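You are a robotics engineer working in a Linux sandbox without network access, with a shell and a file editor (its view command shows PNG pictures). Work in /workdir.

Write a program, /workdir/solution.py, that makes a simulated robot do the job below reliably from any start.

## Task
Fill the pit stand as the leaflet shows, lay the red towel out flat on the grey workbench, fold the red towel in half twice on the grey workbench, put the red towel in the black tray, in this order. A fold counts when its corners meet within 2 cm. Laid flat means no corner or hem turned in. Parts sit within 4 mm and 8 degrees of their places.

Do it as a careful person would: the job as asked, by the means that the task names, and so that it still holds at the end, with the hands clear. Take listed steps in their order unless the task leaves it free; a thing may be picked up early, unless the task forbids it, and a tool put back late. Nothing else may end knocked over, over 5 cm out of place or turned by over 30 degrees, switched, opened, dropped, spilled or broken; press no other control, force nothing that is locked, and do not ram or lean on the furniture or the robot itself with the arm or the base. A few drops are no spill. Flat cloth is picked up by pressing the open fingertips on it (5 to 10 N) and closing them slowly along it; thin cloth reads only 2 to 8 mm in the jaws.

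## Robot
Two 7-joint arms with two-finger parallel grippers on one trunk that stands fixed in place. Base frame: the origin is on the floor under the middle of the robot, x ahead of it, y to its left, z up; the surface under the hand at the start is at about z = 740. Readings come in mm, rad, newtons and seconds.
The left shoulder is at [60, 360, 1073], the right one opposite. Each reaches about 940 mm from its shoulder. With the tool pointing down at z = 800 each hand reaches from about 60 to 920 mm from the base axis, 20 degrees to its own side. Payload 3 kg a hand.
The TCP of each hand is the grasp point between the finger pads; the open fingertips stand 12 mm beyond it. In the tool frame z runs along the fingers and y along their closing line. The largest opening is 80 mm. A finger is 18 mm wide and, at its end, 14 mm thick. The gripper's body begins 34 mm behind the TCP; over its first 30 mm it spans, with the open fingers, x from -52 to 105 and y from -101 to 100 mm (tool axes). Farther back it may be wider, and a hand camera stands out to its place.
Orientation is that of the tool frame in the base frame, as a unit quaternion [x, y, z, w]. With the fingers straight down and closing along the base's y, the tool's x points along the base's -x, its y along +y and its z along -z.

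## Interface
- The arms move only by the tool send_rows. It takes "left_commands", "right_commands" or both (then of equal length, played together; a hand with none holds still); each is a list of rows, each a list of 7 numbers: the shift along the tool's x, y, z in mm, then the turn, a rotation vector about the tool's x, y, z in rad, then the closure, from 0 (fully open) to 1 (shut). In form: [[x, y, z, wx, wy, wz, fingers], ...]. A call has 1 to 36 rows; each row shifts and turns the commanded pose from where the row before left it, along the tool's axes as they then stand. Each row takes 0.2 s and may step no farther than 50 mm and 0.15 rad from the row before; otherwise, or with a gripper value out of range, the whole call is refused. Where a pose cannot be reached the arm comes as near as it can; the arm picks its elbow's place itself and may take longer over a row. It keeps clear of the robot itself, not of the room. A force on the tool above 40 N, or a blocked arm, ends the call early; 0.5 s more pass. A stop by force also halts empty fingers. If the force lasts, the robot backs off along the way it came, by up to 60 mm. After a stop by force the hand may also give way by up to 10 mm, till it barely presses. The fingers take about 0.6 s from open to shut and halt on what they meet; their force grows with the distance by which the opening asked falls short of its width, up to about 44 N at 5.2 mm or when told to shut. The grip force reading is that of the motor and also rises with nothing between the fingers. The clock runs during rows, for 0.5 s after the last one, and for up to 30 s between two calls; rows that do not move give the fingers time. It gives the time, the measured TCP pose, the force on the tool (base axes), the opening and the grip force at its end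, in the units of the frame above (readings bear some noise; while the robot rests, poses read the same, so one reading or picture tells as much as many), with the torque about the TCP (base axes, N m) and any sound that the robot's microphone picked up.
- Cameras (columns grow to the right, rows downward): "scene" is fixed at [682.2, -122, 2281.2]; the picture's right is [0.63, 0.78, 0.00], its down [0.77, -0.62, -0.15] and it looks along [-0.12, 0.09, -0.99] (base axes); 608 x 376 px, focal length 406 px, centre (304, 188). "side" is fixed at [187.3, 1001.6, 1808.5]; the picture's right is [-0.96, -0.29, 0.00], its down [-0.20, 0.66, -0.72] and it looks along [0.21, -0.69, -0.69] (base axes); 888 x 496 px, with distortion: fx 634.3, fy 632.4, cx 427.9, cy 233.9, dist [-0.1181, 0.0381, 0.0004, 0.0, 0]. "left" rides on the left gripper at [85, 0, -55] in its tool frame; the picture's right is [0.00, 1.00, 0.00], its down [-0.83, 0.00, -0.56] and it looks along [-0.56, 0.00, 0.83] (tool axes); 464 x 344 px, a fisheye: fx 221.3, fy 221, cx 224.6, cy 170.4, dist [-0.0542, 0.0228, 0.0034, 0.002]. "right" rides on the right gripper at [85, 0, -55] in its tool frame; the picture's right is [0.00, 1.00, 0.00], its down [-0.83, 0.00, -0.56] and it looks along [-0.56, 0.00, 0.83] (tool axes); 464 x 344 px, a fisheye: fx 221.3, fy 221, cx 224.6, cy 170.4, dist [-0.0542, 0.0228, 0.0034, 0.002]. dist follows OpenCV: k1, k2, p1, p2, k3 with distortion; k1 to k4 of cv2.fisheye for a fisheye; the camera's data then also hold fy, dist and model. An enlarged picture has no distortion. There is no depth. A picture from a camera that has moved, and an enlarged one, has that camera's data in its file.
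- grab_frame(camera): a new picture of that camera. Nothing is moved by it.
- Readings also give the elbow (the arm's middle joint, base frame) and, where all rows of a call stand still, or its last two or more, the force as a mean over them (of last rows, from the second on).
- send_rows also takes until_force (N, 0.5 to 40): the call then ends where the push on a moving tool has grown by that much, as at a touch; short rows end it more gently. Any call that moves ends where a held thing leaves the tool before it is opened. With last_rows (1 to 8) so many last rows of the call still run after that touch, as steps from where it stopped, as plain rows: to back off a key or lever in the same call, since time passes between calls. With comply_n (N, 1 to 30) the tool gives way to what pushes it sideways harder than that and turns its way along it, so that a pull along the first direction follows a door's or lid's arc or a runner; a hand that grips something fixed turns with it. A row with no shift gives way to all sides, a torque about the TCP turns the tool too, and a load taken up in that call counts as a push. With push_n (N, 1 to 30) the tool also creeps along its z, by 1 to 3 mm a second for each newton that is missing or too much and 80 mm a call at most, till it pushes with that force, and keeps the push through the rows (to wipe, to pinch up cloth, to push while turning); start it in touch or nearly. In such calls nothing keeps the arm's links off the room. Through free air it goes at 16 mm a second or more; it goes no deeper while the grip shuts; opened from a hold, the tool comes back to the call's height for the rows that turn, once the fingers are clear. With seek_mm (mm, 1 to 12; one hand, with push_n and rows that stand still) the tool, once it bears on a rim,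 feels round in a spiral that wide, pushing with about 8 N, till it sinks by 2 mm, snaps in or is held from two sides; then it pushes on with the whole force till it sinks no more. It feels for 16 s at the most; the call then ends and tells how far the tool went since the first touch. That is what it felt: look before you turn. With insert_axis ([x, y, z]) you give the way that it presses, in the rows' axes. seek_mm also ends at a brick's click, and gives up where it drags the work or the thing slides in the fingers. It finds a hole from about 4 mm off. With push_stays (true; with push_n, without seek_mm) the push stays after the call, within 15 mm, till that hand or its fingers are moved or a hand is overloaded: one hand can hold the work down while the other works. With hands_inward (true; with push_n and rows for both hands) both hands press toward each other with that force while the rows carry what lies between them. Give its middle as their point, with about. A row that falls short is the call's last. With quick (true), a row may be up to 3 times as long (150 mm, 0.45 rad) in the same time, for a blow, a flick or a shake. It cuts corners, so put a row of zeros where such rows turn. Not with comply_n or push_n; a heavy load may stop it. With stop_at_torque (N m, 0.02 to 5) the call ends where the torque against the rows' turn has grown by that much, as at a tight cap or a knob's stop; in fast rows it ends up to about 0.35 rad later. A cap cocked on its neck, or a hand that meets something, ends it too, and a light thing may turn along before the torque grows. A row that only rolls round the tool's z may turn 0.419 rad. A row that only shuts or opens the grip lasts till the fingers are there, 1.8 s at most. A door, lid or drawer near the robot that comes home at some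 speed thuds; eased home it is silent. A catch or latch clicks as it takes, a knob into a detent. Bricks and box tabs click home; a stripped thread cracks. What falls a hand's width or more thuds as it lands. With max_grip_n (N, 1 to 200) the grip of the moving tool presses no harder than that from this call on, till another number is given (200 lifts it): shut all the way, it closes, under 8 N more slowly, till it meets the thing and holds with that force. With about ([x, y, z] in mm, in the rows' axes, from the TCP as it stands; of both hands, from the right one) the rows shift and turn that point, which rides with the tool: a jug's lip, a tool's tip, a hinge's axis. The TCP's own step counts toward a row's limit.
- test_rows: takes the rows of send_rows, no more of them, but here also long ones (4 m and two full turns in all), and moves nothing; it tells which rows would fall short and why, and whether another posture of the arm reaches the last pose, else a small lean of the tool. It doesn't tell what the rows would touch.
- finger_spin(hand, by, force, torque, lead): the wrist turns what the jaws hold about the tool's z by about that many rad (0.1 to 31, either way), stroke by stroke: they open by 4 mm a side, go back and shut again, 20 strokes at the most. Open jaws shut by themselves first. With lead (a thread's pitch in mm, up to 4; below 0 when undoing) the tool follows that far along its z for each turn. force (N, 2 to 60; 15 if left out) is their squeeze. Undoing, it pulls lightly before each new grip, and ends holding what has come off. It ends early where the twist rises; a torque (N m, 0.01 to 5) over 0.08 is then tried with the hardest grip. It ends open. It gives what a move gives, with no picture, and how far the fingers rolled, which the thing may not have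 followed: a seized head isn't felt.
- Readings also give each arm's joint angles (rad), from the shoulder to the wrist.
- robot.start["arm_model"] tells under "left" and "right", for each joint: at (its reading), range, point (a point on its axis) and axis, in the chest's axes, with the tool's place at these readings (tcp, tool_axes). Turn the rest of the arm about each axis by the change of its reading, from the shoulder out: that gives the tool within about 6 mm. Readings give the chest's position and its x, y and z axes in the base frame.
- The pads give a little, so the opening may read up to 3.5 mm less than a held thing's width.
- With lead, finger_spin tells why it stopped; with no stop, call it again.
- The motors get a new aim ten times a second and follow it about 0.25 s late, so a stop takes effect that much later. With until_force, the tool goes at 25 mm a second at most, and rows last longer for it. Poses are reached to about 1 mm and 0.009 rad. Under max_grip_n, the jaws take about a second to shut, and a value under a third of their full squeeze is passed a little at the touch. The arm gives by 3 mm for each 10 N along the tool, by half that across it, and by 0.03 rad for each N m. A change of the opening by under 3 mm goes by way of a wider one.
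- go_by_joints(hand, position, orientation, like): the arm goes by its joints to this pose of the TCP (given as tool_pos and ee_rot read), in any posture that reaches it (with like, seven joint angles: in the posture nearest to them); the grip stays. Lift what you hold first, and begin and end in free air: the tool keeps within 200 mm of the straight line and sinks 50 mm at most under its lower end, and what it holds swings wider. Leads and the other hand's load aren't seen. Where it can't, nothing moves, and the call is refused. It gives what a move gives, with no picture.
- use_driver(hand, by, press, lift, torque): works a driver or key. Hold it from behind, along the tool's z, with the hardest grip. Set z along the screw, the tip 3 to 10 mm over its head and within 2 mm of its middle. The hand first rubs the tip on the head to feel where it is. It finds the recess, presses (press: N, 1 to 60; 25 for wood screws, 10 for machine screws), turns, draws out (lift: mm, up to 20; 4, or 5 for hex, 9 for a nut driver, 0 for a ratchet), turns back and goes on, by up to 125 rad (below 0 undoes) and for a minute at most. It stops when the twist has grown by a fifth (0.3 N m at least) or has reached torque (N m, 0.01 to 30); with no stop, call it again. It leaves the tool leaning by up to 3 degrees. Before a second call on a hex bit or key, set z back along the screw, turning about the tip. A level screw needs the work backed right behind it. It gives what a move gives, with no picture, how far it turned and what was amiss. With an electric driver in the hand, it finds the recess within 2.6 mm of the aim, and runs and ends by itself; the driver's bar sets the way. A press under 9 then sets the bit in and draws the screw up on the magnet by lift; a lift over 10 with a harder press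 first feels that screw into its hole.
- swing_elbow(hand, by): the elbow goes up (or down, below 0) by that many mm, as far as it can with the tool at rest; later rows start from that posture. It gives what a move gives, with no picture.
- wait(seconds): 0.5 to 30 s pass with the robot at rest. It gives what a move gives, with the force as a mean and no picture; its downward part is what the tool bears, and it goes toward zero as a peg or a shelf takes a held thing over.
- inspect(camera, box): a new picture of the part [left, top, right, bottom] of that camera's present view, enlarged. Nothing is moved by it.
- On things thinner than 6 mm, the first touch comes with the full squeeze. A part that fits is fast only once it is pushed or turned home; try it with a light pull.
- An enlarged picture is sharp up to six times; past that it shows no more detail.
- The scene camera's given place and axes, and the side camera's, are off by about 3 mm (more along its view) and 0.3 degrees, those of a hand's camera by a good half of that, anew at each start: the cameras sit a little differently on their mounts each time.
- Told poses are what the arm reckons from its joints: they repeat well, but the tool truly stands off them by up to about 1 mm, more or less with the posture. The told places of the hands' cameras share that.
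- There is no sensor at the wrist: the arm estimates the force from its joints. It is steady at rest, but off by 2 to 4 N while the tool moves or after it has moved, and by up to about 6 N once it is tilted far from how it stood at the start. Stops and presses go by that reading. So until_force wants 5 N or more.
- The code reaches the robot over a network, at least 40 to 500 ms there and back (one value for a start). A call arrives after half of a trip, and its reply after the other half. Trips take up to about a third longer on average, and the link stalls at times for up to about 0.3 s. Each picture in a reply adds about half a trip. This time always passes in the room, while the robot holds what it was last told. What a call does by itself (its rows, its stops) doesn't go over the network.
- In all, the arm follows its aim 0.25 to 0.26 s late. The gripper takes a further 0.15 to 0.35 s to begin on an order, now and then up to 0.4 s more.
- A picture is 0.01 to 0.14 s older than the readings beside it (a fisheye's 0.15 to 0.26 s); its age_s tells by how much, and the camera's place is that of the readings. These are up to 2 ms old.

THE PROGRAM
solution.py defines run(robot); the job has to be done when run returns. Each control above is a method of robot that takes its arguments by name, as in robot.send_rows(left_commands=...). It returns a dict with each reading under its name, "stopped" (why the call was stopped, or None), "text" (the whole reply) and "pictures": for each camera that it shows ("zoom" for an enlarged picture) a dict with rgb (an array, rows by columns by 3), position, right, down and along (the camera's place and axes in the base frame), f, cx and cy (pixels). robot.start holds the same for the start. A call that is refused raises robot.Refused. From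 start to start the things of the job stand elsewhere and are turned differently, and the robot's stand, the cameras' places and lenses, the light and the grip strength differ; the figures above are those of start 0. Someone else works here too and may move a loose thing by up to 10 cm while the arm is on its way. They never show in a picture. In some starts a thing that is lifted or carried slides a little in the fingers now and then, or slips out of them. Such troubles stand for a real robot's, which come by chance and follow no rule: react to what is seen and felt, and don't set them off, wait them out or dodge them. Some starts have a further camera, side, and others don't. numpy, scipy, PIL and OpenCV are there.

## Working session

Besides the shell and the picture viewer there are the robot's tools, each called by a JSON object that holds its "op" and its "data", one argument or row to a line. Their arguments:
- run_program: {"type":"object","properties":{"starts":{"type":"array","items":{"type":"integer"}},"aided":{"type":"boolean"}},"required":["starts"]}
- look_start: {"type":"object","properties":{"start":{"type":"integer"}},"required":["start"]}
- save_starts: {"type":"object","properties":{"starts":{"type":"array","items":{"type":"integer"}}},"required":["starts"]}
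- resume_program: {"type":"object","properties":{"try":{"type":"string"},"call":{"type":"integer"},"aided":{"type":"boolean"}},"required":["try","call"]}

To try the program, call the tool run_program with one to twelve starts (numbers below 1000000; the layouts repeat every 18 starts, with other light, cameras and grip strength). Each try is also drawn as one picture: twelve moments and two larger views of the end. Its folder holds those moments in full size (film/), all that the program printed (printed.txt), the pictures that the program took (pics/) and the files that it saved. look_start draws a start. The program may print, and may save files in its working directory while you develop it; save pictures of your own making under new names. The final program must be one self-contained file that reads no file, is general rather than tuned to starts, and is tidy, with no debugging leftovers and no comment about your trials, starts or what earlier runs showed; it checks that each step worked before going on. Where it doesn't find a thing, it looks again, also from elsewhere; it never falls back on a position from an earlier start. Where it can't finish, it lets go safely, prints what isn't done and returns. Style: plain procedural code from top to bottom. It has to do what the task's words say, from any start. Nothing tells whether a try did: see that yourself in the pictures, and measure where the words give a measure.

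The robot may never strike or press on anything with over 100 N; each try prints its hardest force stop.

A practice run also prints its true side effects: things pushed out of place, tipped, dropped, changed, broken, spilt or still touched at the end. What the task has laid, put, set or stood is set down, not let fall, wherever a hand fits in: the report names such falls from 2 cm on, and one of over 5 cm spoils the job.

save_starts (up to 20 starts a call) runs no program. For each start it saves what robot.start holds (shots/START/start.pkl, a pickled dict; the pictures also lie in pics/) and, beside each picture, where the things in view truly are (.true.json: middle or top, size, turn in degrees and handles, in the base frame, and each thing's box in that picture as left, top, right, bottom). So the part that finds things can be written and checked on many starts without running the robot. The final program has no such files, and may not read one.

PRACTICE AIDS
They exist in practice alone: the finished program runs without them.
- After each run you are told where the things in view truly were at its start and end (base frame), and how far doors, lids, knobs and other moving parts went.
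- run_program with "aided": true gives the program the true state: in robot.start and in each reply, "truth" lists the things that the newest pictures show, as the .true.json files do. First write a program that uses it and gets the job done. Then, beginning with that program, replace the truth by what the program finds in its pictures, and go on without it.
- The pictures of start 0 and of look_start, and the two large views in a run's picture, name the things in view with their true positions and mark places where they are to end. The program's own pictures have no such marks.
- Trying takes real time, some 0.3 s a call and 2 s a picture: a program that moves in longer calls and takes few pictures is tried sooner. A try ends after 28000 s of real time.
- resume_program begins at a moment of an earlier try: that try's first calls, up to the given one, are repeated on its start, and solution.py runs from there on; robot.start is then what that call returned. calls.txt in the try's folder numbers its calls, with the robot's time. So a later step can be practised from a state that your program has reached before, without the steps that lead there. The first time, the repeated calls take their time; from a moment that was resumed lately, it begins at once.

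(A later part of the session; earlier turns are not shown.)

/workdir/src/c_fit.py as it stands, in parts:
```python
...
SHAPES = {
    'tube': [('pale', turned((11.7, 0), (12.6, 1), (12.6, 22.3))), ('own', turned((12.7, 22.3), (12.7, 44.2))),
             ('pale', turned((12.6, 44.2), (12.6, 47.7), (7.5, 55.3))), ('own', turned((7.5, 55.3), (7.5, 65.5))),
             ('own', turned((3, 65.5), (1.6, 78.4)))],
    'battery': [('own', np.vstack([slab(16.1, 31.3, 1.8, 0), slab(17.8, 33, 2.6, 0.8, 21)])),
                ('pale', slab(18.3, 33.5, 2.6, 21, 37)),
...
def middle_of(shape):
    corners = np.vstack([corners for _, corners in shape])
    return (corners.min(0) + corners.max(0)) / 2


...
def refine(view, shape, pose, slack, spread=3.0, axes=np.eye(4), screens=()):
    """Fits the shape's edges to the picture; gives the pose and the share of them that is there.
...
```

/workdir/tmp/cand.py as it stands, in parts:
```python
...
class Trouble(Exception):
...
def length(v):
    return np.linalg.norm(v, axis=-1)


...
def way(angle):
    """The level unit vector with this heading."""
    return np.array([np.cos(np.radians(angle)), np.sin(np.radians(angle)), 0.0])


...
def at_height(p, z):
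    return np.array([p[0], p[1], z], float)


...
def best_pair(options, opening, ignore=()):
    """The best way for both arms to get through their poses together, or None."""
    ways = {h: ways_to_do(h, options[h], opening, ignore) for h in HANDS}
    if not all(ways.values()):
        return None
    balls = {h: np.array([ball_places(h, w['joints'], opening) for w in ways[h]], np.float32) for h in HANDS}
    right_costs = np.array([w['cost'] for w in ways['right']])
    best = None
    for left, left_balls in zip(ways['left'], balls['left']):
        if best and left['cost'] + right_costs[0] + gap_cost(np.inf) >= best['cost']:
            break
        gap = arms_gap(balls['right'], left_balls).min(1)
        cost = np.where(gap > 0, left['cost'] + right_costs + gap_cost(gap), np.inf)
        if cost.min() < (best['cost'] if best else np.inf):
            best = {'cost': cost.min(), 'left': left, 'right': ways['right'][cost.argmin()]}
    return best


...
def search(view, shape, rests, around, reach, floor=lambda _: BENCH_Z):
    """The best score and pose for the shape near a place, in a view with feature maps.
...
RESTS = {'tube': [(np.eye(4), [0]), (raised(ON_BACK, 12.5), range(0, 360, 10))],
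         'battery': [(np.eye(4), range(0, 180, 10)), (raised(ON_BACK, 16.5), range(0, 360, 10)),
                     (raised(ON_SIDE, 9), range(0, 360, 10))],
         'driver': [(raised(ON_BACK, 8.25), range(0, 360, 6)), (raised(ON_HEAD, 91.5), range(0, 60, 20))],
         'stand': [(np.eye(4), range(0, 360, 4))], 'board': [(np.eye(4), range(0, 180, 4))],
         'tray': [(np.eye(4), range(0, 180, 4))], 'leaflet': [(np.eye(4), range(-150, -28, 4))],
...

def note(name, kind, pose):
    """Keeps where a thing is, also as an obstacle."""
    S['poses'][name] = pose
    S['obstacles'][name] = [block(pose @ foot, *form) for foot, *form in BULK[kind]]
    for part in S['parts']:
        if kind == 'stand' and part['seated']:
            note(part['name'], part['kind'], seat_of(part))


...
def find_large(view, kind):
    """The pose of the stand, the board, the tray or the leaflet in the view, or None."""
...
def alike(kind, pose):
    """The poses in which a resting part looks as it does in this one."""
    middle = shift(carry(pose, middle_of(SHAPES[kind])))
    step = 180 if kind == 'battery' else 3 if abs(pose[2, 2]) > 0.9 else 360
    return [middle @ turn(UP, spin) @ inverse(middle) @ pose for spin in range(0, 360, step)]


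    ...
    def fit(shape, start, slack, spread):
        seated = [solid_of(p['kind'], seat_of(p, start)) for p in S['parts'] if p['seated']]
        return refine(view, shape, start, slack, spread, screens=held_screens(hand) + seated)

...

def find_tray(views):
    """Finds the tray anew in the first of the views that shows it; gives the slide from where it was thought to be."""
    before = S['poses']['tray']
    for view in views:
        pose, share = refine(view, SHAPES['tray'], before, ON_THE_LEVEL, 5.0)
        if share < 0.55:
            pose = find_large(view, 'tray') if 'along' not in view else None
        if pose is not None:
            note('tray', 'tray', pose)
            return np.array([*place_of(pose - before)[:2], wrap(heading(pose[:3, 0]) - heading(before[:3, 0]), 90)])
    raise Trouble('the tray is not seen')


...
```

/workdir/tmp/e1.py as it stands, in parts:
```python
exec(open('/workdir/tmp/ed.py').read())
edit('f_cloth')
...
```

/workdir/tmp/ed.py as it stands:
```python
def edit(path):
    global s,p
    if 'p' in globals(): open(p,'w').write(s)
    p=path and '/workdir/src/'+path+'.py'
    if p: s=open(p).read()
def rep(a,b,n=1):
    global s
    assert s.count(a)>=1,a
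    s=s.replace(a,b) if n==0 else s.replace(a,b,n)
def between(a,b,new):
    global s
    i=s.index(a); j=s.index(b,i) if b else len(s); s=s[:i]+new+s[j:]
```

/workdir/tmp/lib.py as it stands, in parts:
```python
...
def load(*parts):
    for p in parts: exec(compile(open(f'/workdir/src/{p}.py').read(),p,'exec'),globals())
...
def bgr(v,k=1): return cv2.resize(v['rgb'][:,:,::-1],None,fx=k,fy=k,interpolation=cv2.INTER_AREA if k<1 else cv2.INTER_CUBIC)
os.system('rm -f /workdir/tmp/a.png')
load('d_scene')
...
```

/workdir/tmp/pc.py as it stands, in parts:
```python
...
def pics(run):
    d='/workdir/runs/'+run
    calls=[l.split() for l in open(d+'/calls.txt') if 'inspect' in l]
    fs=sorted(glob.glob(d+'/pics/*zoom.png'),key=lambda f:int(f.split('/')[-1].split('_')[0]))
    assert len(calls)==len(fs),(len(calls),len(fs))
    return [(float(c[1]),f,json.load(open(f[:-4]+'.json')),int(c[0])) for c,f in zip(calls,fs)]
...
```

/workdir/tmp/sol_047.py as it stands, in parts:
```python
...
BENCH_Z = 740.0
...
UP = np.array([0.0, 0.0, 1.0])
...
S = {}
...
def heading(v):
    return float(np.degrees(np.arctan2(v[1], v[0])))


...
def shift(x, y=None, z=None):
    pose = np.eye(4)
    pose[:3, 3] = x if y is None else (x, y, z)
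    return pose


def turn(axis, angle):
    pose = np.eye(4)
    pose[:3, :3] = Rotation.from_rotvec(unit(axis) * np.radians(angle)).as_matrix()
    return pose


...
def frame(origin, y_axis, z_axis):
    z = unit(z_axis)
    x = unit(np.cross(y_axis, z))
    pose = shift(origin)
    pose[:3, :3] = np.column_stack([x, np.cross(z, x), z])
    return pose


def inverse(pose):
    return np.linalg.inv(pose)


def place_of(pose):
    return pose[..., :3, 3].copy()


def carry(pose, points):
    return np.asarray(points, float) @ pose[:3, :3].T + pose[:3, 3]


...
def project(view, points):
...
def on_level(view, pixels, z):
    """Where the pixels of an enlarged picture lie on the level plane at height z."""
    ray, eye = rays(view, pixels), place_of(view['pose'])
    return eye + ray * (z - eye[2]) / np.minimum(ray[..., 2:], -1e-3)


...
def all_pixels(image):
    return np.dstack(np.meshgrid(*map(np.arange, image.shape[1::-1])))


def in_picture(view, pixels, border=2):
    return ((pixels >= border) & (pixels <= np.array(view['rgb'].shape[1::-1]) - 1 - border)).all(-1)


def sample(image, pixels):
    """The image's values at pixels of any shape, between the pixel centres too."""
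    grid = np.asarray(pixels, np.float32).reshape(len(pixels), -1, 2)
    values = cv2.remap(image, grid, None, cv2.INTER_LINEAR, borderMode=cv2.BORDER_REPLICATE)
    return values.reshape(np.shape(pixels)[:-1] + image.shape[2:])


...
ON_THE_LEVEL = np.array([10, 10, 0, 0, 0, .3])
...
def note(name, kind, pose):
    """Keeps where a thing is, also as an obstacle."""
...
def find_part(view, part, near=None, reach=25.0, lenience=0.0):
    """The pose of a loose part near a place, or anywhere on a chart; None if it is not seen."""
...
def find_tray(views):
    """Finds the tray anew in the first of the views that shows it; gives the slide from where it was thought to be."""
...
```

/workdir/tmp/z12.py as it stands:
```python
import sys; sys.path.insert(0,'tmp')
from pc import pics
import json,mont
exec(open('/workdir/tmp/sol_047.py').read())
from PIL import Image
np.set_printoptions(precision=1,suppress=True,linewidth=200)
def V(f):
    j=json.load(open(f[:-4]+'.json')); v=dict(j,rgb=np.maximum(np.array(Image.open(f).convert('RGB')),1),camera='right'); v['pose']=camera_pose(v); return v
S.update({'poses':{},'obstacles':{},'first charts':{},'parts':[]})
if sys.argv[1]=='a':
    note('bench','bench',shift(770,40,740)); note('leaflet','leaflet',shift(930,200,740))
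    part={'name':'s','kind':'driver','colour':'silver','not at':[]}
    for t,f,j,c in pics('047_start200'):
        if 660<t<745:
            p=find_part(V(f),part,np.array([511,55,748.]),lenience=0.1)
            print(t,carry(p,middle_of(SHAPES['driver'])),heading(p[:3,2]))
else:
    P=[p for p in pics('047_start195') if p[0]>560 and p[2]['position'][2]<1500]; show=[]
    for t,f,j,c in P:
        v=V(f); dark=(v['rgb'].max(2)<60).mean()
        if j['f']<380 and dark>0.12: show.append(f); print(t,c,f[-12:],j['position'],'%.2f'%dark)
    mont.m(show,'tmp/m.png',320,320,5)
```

View /workdir/tmp/m.png

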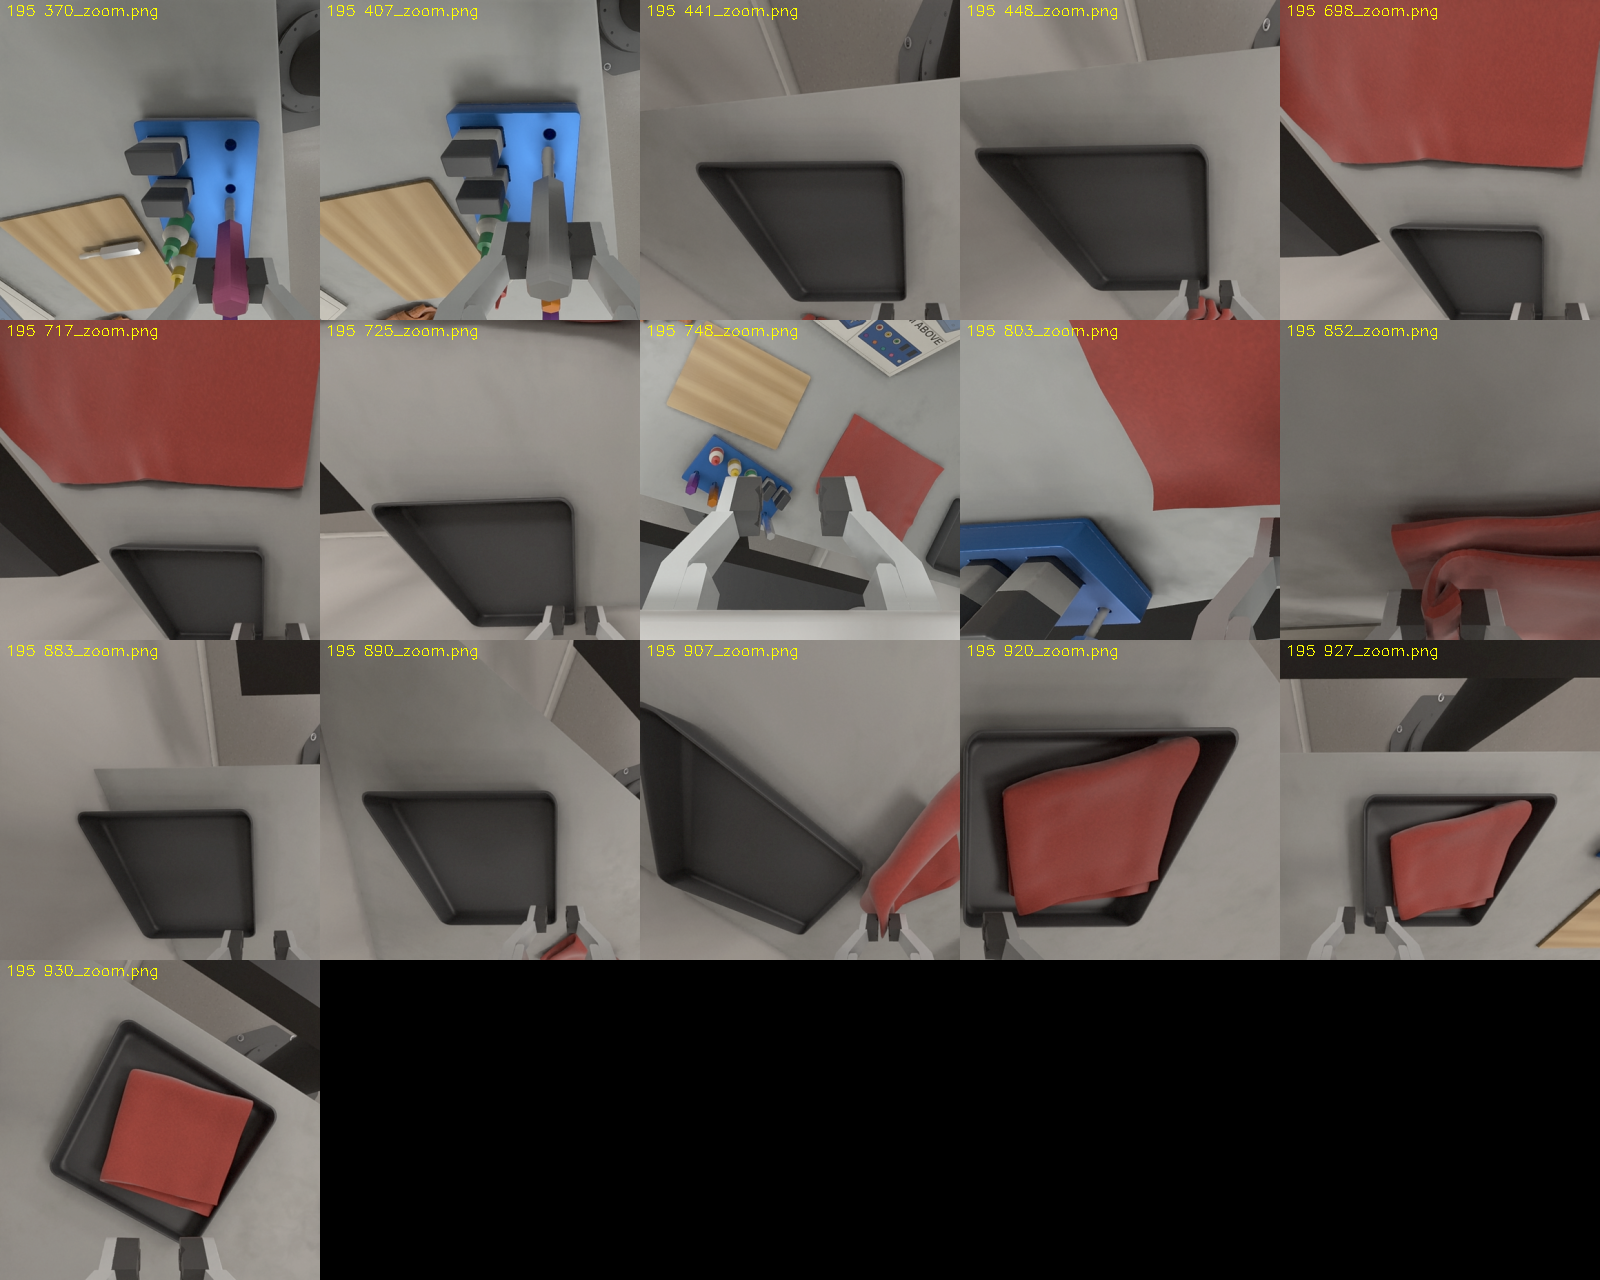

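```bash
cd /workdir; cat > tmp/z13.py <<'E'
import sys
mode=sys.argv[1]
exec(open('/workdir/tmp/z12.py').read().split("if sys.argv[1]=='a'")[0].replace('tmp/sol_047.py',sys.argv[2] if sys.argv[2:] else 'tmp/sol_047.py'))
if mode=='a':
    note('bench','bench',shift(770,40,740)); note('leaflet','leaflet',shift(930,200,740))
    part={'name':'s','kind':'driver','colour':'silver','not at':[]}; sh=SHAPES['driver']
    for t,f,j,c in pics('047_start200'):
        if 660<t<765 or 620<t<621:
            v=V(f); p=find_part(v,part,np.array([511,55,748.]) if t>630 else np.array([596,242,754.]),lenience=0.1)
            m=shift(carry(p,middle_of(sh))); q=m@turn(UP,180)@inverse(m)@p
            print(t,place_of(m),round(heading(p[:3,2])),[round(refine(v,sh,x,ON_THE_LEVEL)[1],2) for x in (p,q)])
else:
    P=[p for p in pics('047_start195') if 684<=p[0]<1425]
    groups=[list(g) for k,g in itertools.groupby(zip(P,itertools.count()),key=lambda e:e[0][3]-e[1])]
    note('tray','tray',shift(412,-557,740)@turn(UP,-3)); low,high=np.array([220,-700]),np.array([1050,240])
    for g in groups:
        g=[e[0] for e in g]
        if g[0][2]['position'][2]<1500:
            if g[0][3] in (403,644,663,670,825):
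                v=V(g[0][1]); print('hand',g[0][0],[(place_of(p)[:2],round(s,2)) for y in (-490,-520,-555,-580) for p,s in [refine(v,SHAPES['tray'],shift(405,y,740)@turn(UP,-3),ON_THE_LEVEL,5.0)]])
            continue
        eye=np.array(g[0][2]['position'])
        view={'camera':'scene','pose':frame(eye,[-1,0,0],-UP),'f':eye[2]-BENCH_Z,'cx':high[1]-eye[1],'cy':high[0]-eye[0],'rgb':np.zeros((*(high-low),3),np.uint8)}
        bench=on_level(view,all_pixels(view['rgb']),BENCH_Z)
        for e in g:
            part=V(e[1]); src=project(part,bench); sh=in_picture(part,src); view['rgb'][sh]=sample(part['rgb'],src)[sh]
        p,s=refine(view,SHAPES['tray'],S['poses']['tray'],ON_THE_LEVEL,5.0)
        try: find_tray([view])
        except Trouble: print('no',end=' ')
        print(g[0][0],len(g),place_of(p),round(s,2),place_of(S['poses']['tray']),flush=True)
        Image.fromarray(view['rgb']).save('tmp/a.png')
E
export OMP_NUM_THREADS=1; python3 tmp/z13.py a > tmp/o1 & python3 tmp/z13.py b; wait; cat tmp/o1; cat runs/04[01]_*/log.txt runs/039_*/log.txt | grep "tray share" | awk '{printf "%s %.2f\n",$5,int($6*20)/20}' | sort | uniq -c; grep -n "^def refine" -A52 src/c_fit.py
```

```text
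hand 684.0 [(array([ 404.5, -505.9]), 0.18), (array([ 403.9, -521.3]), 0.29), (array([ 406.9, -555.1]), 0.58), (array([ 406.2, -573.6]), 0.38)]
689.2 6 [ 418.9 -562.   740. ] 0.42 [ 418.9 -562.   740. ]
716.7 6 [ 418.9 -562.   740. ] 0.42 [ 418.9 -562.   740. ]
743.0 6 [ 418.9 -562.   740. ] 0.42 [ 418.9 -562.   740. ]
793.0 6 [ 418.9 -562.   740. ] 0.42 [ 418.8 -562.   740. ]
845.5 6 [ 418.9 -562.   740. ] 0.41 [ 418.9 -562.   740. ]
892.0 6 [ 418.9 -562.   740. ] 0.41 [ 418.9 -562.   740. ]
988.0 6 [ 418.9 -562.   740. ] 0.42 [ 418.9 -562.   740. ]
1046.0 6 [ 418.9 -562.   740. ] 0.42 [ 418.9 -562.   740. ]
1095.5 6 [ 418.8 -562.   740. ] 0.4 [ 418.5 -566.9  740. ]
1150.4 6 [ 418.8 -562.4  740. ] 0.52 [ 422.  -491.2  740. ]
hand 1158.5 [(array([ 411.9, -485.5]), 0.54), (array([ 412.2, -517.5]), 0.44), (array([ 410.6, -550.9]), 0.77), (array([ 411.3, -575.6]), 0.58)]
1164.3 12 [ 422.1 -491.1  740. ] 0.38 [ 422.  -491.1  740. ]
hand 1174.8 [(array([ 411.7, -485.2]), 0.56), (array([ 412. , -520.5]), 0.44), (array([ 410.6, -550.8]), 0.79), (array([ 411.5, -575.2]), 0.6)]
hand 1186.0 [(array([ 416.1, -489.5]), 0.36), (array([ 417.4, -529.5]), 0.31), (array([ 417.9, -554.8]), 0.38), (array([ 418.7, -589.3]), 0.69)]
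no 1192.2 15 [ 429.2 -486.2  740. ] 0.15 [ 422.  -491.1  740. ]
no 1214.0 6 [ 415.8 -490.8  740. ] 0.35 [ 422.  -491.1  740. ]
no 1262.9 6 [ 426.2 -481.4  740. ] 0.37 [ 422.  -491.1  740. ]
no 1316.3 6 [ 426.3 -481.4  740. ] 0.33 [ 422.  -491.1  740. ]
no 1385.3 6 [ 426.  -481.4  740. ] 0.34 [ 422.  -491.1  740. ]
hand 1421.4 [(array([ 402.5, -493.6]), 0.19), (array([ 402.5, -531. ]), 0.24), (array([ 402.4, -564.1]), 0.46), (array([ 402.5, -593. ]), 0.59)]
620.9 [597.1 239.1 748.3] -180 [0.63, 0.43]
666.6 [508.8  56.7 748.3] 57 [0.46, 0.59]
677.3 [509.3  55.  748.3] -125 [0.63, 0.4]
685.9 [510.   52.2 748.3] 56 [0.47, 0.64]
694.6 [509.8  55.1 748.3] -126 [0.6, 0.39]
705.1 [507.8  56.7 748.3] 57 [0.47, 0.57]
715.8 [504.3  59.1 748.3] -125 [0.63, 0.46]
724.3 [510.1  52.  748.3] 57 [0.49, 0.69]
733.5 [508.6  56.1 748.3] -128 [0.6, 0.41]
743.1 [508.9  57.4 748.3] 57 [0.49, 0.58]
753.5 [509.3  56.1 748.3] -128 [0.61, 0.37]
764.0 [507.6  57.2 748.3] 58 [0.45, 0.46]
      2 left 0.40
      2 left 0.45
      2 left 0.50
      1 left 0.55
      1 left 0.65
      4 right 0.55
      9 right 0.60
     36 right 0.65
     39 right 0.70
     72 right 0.75
     70 right 0.80
     67 right 0.85
     20 right 0.90
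      1 scene 0.25
      4 scene 0.30
      2 scene 0.35
      6 scene 0.40
     16 scene 0.45
     46 scene 0.50
     76 scene 0.55
     56 scene 0.60
     39 scene 0.65
     60 scene 0.70
     87 scene 0.75
     60 scene 0.80
     20 scene 0.85
      3 side 0.70
      2 side 0.75
211:def refine(view, shape, pose, slack, spread=3.0, axes=np.eye(4), screens=()):
212-    """Fits the shape's edges to the picture; gives the pose and the share of them that is there.
213-
214-    The slack tells how freely the pose may shift along and turn about the axes.
215-    Screens are convex things in front of the shape.
216-    """
217-    across, down = slopes(balanced(view), 1.0)
218-    finest = max(1.2 / pixels_per_mm(view, place_of(pose)), 0.3)
219-    for width in np.geomspace(max(spread, finest), finest, 6):
220-        points, normals = outline(view, shape, pose)
221-        shown = in_picture(view, project(view, points), 4)
222-        for screen in screens:
223-            shown &= ~covered(project(view, points), project(view, screen), 1.5 * pixels_per_mm(view, screen[0]))
224-        if shown.sum() < 12:
225-            return pose, 0.0
226-        points, normals = points[shown], normals[shown]
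227-        pivot = shift(points.mean(0) - place_of(axes)) @ axes
228-        pixels, blur = project(view, points), width * pixels_per_mm(view, points.mean(0))
229-        offsets = np.linspace(-3, 3, 61) * blur
230-        line = pixels[:, None] + offsets[:, None] * normals[:, None]
231-        edge = length(sample(across, line) * normals[:, :1, None] + sample(down, line) * normals[:, 1:, None]) ** 2
232-        crest = ndimage.maximum_filter1d(edge, 1 + 2 * int(np.ceil(20 / blur))) + 1e-12
233-        edge = (edge / crest) ** 3 * crest / (crest + 0.02 ** 2)
234-        effect = np.column_stack([((project(view, carry(pivot @ nudge(step / 100) @ inverse(pivot), points))
235-                                    - pixels) * normals).sum(1) * 100 for step in np.diag(slack)])
236-        amount = np.zeros(6)
237-        for _ in range(8):
238-            near = edge * np.exp(-0.5 * ((offsets - (effect @ amount)[:, None]) / blur) ** 2) + 1e-12
239-            weight = near.max(1)
240-            amount = np.linalg.solve(effect.T * weight @ effect + 8 * blur ** 2 * np.eye(6),
241-                                     effect.T * weight @ (near @ offsets / near.sum(1)))
242-        pose = pivot @ nudge(amount * slack) @ inverse(pivot) @ pose
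243-    return pose, float(weight.mean())
244-
245-
```

```bash
cd /workdir; cat > tmp/e2.py <<'E'
exec(open('/workdir/tmp/ed.py').read())
edit('g_towel')
rep('''def find_tray(views):
    """Finds the tray anew in the first of the views that shows it; gives the slide from where it was thought to be."""
    before = S['poses']['tray']
    for view in views:
        pose, share = refine(view, SHAPES['tray'], before, ON_THE_LEVEL, 5.0)
        log('tray share', view['camera'], share, place_of(pose - before))
        if share < 0.55:
            pose = find_large(view, 'tray') if 'along' not in view else None
        if pose is not None:
''','''def fit_tray(view, elsewhere):
    """The tray's pose and the share of its edges seen there; it counts as moved only if another place fits clearly better."""
    before = S['poses']['tray']
    fits = [refine(view, SHAPES['tray'], start, ON_THE_LEVEL, 5.0) for start in [before, *elsewhere]]
    return max(fits, key=lambda fit: fit[1] + 0.1 * (fit is fits[0]))


def find_tray(views):
    """Finds the tray anew in the first of the views that shows it; gives the slide from where it was thought to be."""
    before = S['poses']['tray']
    beside = [before @ shift(far * way(side)) for far in (25, 50, 75) for side in range(0, 360, 90)]
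    for view in views:
        close_up = 'along' in view
        pose, share = fit_tray(view, beside if close_up else [])
        log('tray share', view['camera'], share, place_of(pose - before))
        if share < 0.55:
            found = None if close_up else find_large(view, 'tray')
            pose = None if found is None else fit_tray(view, [found])[0]
        if pose is not None:
''')
edit('d_scene')
rep('''        return None
    return refine(view, shape, pose, ON_THE_LEVEL)[0]
''','''        return None
    # The silver driver's ends are alike in colour, so only its edges tell which way it lies.
    starts = [turned_on_the_spot(part['kind'], pose, spin) for spin in ((0, 180) if part['colour'] == 'silver' else (0,))]
    return max((refine(view, shape, start, ON_THE_LEVEL) for start in starts), key=lambda fit: fit[1])[0]
''')
rep('''def note(name, kind, pose):''','''def turned_on_the_spot(kind, pose, spin):
    middle = shift(carry(pose, middle_of(SHAPES[kind])))
    return middle @ turn(UP, spin) @ inverse(middle) @ pose


def note(name, kind, pose):''')
edit('e_stand')
rep('''    middle = shift(carry(pose, middle_of(SHAPES[kind])))
    step = 180''','''    step = 180''')
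rep("[middle @ turn(UP, spin) @ inverse(middle) @ pose for spin","[turned_on_the_spot(kind, pose, spin) for spin")
edit(None)
E
python3 tmp/e2.py; ./final tmp/cand.py; cat > tmp/z14.py <<'E'
import sys,glob,re,pickle,time
exec(open('/workdir/tmp/cand.py').read())
np.set_printoptions(precision=0,suppress=True,linewidth=200)
S.update({'poses':{},'obstacles':{},'first charts':{},'parts':[]}); rng=np.random.default_rng(0); n=0; T=time.time()
for d in sorted(glob.glob('runs/041_*')+glob.glob('runs/040_*')+(glob.glob('runs/039_*') if sys.argv[1]=='s' else [])):
    last=None
    for l in open(d+'/log.txt'):
        if time.time()-T>100: break
        m=re.search(r' view (\d+)',l)
        if m: last=int(m.group(1))
        if sys.argv[1]=='t' and 'tray share' in l:
            v=pickle.load(open(d+'/v%03d.pkl'%last,'rb')); t=[t for t in v['truth'] or [] if t['name']=='black tray']
            if not t or ('along' not in v and float(l.split()[5])>.55): continue
            true=shift(at_height(t[0]['centre'],740))@turn(UP,t[0].get('turn',t[0].get('yaw',0))+90)
            before=true@shift(*rng.normal(0,3,2),0); note('tray','tray',before); n+=1
            try: find_tray([v]); e=place_of(S['poses']['tray']-true)
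            except Trouble: e=None
            if e is None or length(e)>(8 if 'along' in v else 18): print(d[-3:],last,v['camera'],e,l.split()[5][:4],flush=True)
        if sys.argv[1]=='s' and 'find silver' in l and 'None' not in l:
            v=pickle.load(open(d+'/v%03d.pkl'%last,'rb')); a=[np.array(eval(x)) for x in re.findall(r'array\((\[.*?\])',l)]
            if abs(a[1][2])>.5: continue
            rest=[r for r,_ in RESTS['driver'] if abs(r[2,2])<.5][0]; p=turn(UP,heading(a[1])-heading(rest[:3,2]))@rest
            p=shift(a[0]-carry(p,middle_of(SHAPES['driver'])))@p
            print(d[-3:],v['camera'][:2],round(heading(a[1])),[round(refine(v,SHAPES['driver'],turned_on_the_spot('driver',p,s),ON_THE_LEVEL)[1],2) for s in (0,180)],end='; ')
print(n,time.time()-T)
E
export OMP_NUM_THREADS=1; python3 -c "
import pickle;v=pickle.load(open('runs/041_start171/v001.pkl','rb'));print([t for t in v['truth'] if 'tray' in t['name']])"; python3 tmp/z14.py s > tmp/o1 & python3 tmp/z14.py t; wait; cat tmp/o1; echo; awk '$2>315 && $2<345' runs/047_start199/calls.txt | tr '\n' ';'; echo;  awk '$2>680 && $2<722' runs/047_start199/calls.txt | tr '\n' ';'; echo; awk '$2>295 && $2<375' runs/047_start200/calls.txt | tr '\n' ';'
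```

```text
2590 lines; longest 135
[{'name': 'towel tray', 'top': [395.0, -267.0, 744.0], 'size': [214.0, 204.0], 'yaw': -87.0}, {'name': 'black tray', 'centre': [395.0, -267.0, 755.0], 'size': [220.0, 210.0, 30.0], 'yaw': -87.0, 'tilt': 0, 'foot_top_z': [740.0, 770.0]}]
150 94 right [ 8. -4.  0.] 0.72
150 126 right None 0.71
150 127 right [9. 0. 0.] 0.72
150 132 right [15. 12.  0.] 0.59
150 135 right [-6. -5.  0.] 0.71
150 136 right None 0.72
151 280 right None 0.88
151 289 right None 0.67
153 211 right None 0.83
153 217 right None 0.76
153 219 right None 0.66
153 220 right None 0.74
153 221 right None 0.77
154 125 right None 0.78
154 128 right [ 9. -3.  0.] 0.67
155 99 right [ 9. -5.  0.] 0.68
155 263 right [11. -0.  0.] 0.71
155 268 right [-47. -24.   0.] 0.78
155 271 right [ 9. -5.  0.] 0.75
156 167 right [ 8. -1.  0.] 0.66
159 105 right [-59.  -1.   0.] 0.69
161 152 right None 0.76
161 153 right [ 3. -9.  0.] 0.83
161 162 right [-10.  -3.   0.] 0.84
161 198 right None 0.62
161 204 right None 0.78
161 208 right None 0.87
162 91 right [-13.  -3.   0.] 0.71
162 254 right [  1. -11.   0.] 0.90
162 257 right [-6. -6.  0.] 0.74
162 258 right [  4. -10.   0.] 0.90
165 97 right [ 8. 24.  0.] 0.92
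165 98 right [10. -6.  0.] 0.82
165 168 right [10.  2.  0.] 0.76
165 173 right [-8. -3. -0.] 0.87
167 127 right None 0.77
168 101 right None 0.72
168 139 right [14. 11. -0.] 0.66
168 262 right None 0.65
168 265 right None 0.69
168 266 right None 0.74
169 98 right [-57.  -2.   0.] 0.75
169 257 right [  3. -10.   0.] 0.86
169 259 right [11.  3.  0.] 0.64
169 260 right None 0.74
171 96 right [ 6. 25. -0.] 0.85
171 130 right None 0.88
171 134 right None 0.77
171 135 right None 0.82
171 137 right None 0.65
171 138 right None 0.72
171 139 right [-10.   4.   0.] 0.73
172 170 right [56. 12. -0.] 0.75
173 132 right None 0.78
174 121 right [ 8. -2. -0.] 0.68
174 206 right None 0.65
174 208 right [4. 7. 0.] 0.86
174 210 right [-6. -7. -0.] 0.88
175 101 right [ 5. 24.  0.] 0.91
175 175 right None 0.88
160 100.53363084793091
138 sc 174 [0.59, 0.53]; 
184 315.6 s go_by_joints;185 315.7 s inspect;186 316.1 s inspect;187 317.8 s send_rows;188 321.0 s send_rows;189 322.3 s send_rows;190 323.5 s send_rows;191 324.8 s send_rows;192 325.6 s send_rows;193 328.1 s go_by_joints;194 330.4 s go_by_joints;195 331.8 s go_by_joints;196 333.1 s go_by_joints;197 334.4 s go_by_joints;198 336.0 s go_by_joints;199 336.1 s inspect;200 336.6 s inspect;201 338.4 s send_rows;202 338.7 s inspect;203 340.5 s send_rows;204 340.6 s inspect;205 343.8 s send_rows;
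544 681.0 s go_by_joints;545 682.4 s go_by_joints;546 684.9 s go_by_joints;547 685.1 s inspect;548 685.5 s inspect;549 687.2 s send_rows;550 690.5 s send_rows;551 691.7 s send_rows;552 693.0 s send_rows;553 694.2 s send_rows;554 695.1 s send_rows;555 697.5 s go_by_joints;556 699.9 s go_by_joints;557 701.5 s go_by_joints;558 702.2 s go_by_joints;559 703.4 s send_rows;560 704.3 s send_rows;561 706.5 s go_by_joints;562 706.9 s inspect;563 707.1 s inspect;564 707.5 s inspect;565 707.8 s inspect;566 708.0 s inspect;567 708.3 s inspect;568 708.6 s inspect;569 708.8 s inspect;570 709.1 s inspect;571 709.3 s inspect;572 709.6 s inspect;573 709.9 s inspect;574 710.2 s inspect;575 710.4 s inspect;576 710.7 s inspect;577 711.0 s inspect;578 713.0 s inspect;579 713.3 s inspect;580 713.6 s inspect;581 713.9 s inspect;582 714.2 s inspect;583 714.4 s inspect;584 718.6 s go_by_joints;585 721.5 s go_by_joints;
172 295.2 s go_by_joints;173 298.2 s go_by_joints;174 298.3 s inspect;175 298.8 s inspect;176 300.6 s send_rows;177 303.8 s send_rows;178 305.1 s send_rows;179 306.3 s send_rows;180 307.8 s send_rows;181 310.8 s go_by_joints;182 313.1 s go_by_joints;183 315.4 s go_by_joints;184 317.8 s go_by_joints;185 320.4 s go_by_joints;186 322.7 s go_by_joints;187 322.9 s inspect;188 323.3 s inspect;189 324.2 s inspect;190 324.5 s inspect;191 324.7 s inspect;192 325.0 s inspect;193 326.9 s send_rows;194 331.7 s go_by_joints;195 333.9 s go_by_joints;196 336.1 s go_by_joints;197 338.3 s go_by_joints;198 339.9 s send_rows;199 342.4 s send_rows;200 343.6 s send_rows;201 345.5 s send_rows;202 347.1 s send_rows;203 348.9 s go_by_joints;204 349.0 s inspect;205 351.3 s send_rows;206 352.4 s go_by_joints;207 352.5 s inspect;208 354.5 s send_rows;209 356.6 s send_rows;210 357.8 s send_rows;211 359.3 s send_rows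;212 359.4 s inspect;213 364.9 s go_by_joints;214 366.3 s send_rows;215 367.9 s send_rows;216 370.0 s go_by_joints;217 370.5 s inspect;218 370.8 s inspect;219 371.2 s inspect;220 371.6 s inspect;221 371.9 s inspect;222 372.3 s inspect;223 372.7 s inspect;224 373.0 s inspect;225 373.4 s inspect;226 373.7 s inspect;227 374.1 s inspect;228 374.5 s inspect;229 374.8 s inspect;Traceback (most recent call last):
  File "/workdir/tmp/z14.py", line 24, in <module>
    print(d[-3:],v['camera'][:2],round(heading(a[1])),[round(refine(v,SHAPES['driver'],turned_on_the_spot('driver',p,s),ON_THE_LEVEL)[1],2) for s in (0,180)],end='; ')
                                                             ~~~~~~^^^^^^^^^^^^^^^^^^^^^^^^^^^^^^^^^^^^^^^^^^^^^^^^^^^^^^^^^^^^^^^^^^
  File "<string>", line 853, in refine
  File "<string>", line 657, in balanced
KeyError: 'cameras'
```

```bash
cd /workdir; grep -n "^def balanced" -A16 src/c_fit.py; grep -n "'tray':" src/*.py; cat > tmp/z15.py <<'E'
import sys,glob,re,pickle,time
exec(open('/workdir/tmp/cand.py').read())
np.set_printoptions(precision=0,suppress=True,linewidth=200)
S.update({'poses':{},'obstacles':{},'first charts':{},'parts':[]}); rng=np.random.default_rng(0); n=0; T=time.time(); M=[]
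for d in sorted(glob.glob('runs/%s_*'%sys.argv[1])):
    last=None; st=None
    for l in open(d+'/log.txt'):
        if time.time()-T>70: break
        m=re.search(r' view (\d+)',l)
        if m: last=int(m.group(1))
        if 'tray share' in l:
            v=pickle.load(open(d+'/v%03d.pkl'%last,'rb')); t=[t for t in v['truth'] or [] if t['name']=='black tray']
            if not t or 'along' not in v: continue
            if st is None:
                st=pickle.load(open(min(glob.glob(d+'/S*.pkl'),key=lambda f:int(f.split('/S')[-1][:-4])),'rb')); q=round(heading(st['poses']['tray'][:3,0])/90)%2; print(d[-3:],'right way' if q else 'CROSS')
            true=shift(at_height(t[0]['centre'],740))@turn(UP,t[0]['yaw']+90*(1-q))
            before=true@shift(*rng.normal(0,2,2),0); note('tray','tray',before); n+=1
            beside = [before @ shift(far * way(side)) for far in (25, 50, 75) for side in range(0, 360, 90)]
            fits=[refine(v, SHAPES['tray'], s, ON_THE_LEVEL, 5.0) for s in [before,*beside]]
            w=max([f for f in fits if length(place_of(f[0]-true))>15],key=lambda f:f[1]); M.append(w[1]-fits[0][1])
            if M[-1]>-0.08: print(d[-3:],last,v['camera'],'%.2f'%fits[0][1],place_of(w[0]-true),'%.2f'%w[1],'log',l.split()[5][:4],flush=True)
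print(n,np.percentile(M,[50,90,100])*100)
E
export OMP_NUM_THREADS=1; python3 tmp/z15.py 040 > tmp/o1 & python3 tmp/z15.py 041; wait; cat tmp/o1
```

```text
17:def balanced(view):
18-    """The picture with the bench's grey as 1."""
19-    grey = greyish(view['rgb'])
20-    if len(grey) < view['rgb'].size / 200:
21-        grey = greyish(S['cameras'][view['camera']]['rgb'])
22-    return (view['rgb'] / np.median(grey, 0)).astype(np.float32)
23-
24-
25-def coloured(image, colour):
26-    """How surely, from 0 to 1, each pixel of a balanced picture has the colour."""
27-    hue, saturation, value = cv2.split(cv2.cvtColor(image, cv2.COLOR_RGB2HSV))
28-    middle, tolerance, dullest, fullest, darkest, brightest = COLOURS[colour]
29-    margins = [(tolerance - np.abs(wrap(hue - middle))) / 5, (saturation - dullest) / .15,
30-               (fullest - saturation) / .15, (value - darkest) / .2, (brightest - value) / .45]
31-    return (np.clip(np.min(margins, 0) + 0.5, 0, 1) * (value > 0)).astype(np.float32)
32-
33-
src/c_fit.py:87:    'tray': [('own', slab(220, 210, 18, 0, 30))],
src/d_scene.py:12:LARGE_THINGS = {'stand': 'blue', 'board': 'wood', 'tray': 'black', 'leaflet': 'blue'}
src/d_scene.py:17:        'tray': [(np.eye(4), (220, 210, 1)), (shift(108, 0, 0), (4, 210, 30)), (shift(-108, 0, 0), (4, 210, 30)),
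src/d_scene.py:28:         'tray': [(np.eye(4), range(0, 180, 4))], 'leaflet': [(np.eye(4), range(-150, -28, 4))],
168 right way
168 139 right 0.67 [ 17. -36.   0.] 0.61 log 0.66
168 262 right 0.65 [ 10. -25.  -0.] 0.62 log 0.65
168 265 right 0.70 [-74.   3.  -0.] 0.64 log 0.69
168 266 right 0.74 [ -3. -29.  -0.] 0.75 log 0.74
169 right way
169 261 right 0.78 [ -2. -28.   0.] 0.73 log 0.78
171 right way
172 right way
173 right way
174 right way
174 206 right 0.66 [ 10. -25.   0.] 0.66 log 0.65
175 right way
176 right way
176 158 right 0.76 [ 12. -15.   0.] 0.76 log 0.76
176 162 right 0.69 [-26.  -1.  -0.] 0.72 log 0.69
177 right way
177 184 right 0.66 [ 10. -25.   0.] 0.60 log 0.65
178 right way
179 right way
100 [-19.  -8.   3.]
150 right way
150 132 right 0.63 [ 11. -25.  -0.] 0.62 log 0.59
150 136 right 0.73 [ -1. -15.  -0.] 0.66 log 0.72
151 right way
151 94 right 0.71 [-63.   4.   0.] 0.63 log 0.70
151 281 right 0.70 [-57. -34.   0.] 0.64 log 0.69
153 right way
153 221 right 0.77 [  1. -28.   0.] 0.71 log 0.77
154 right way
155 right way
156 right way
156 99 right 0.65 [  2. -25.   0.] 0.64 log 0.65
159 right way
161 right way
162 right way
165 right way
165 172 right 0.76 [ 12. -22.   0.] 0.70 log 0.75
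167 right way
99 [-20.  -9.  -1.]
```

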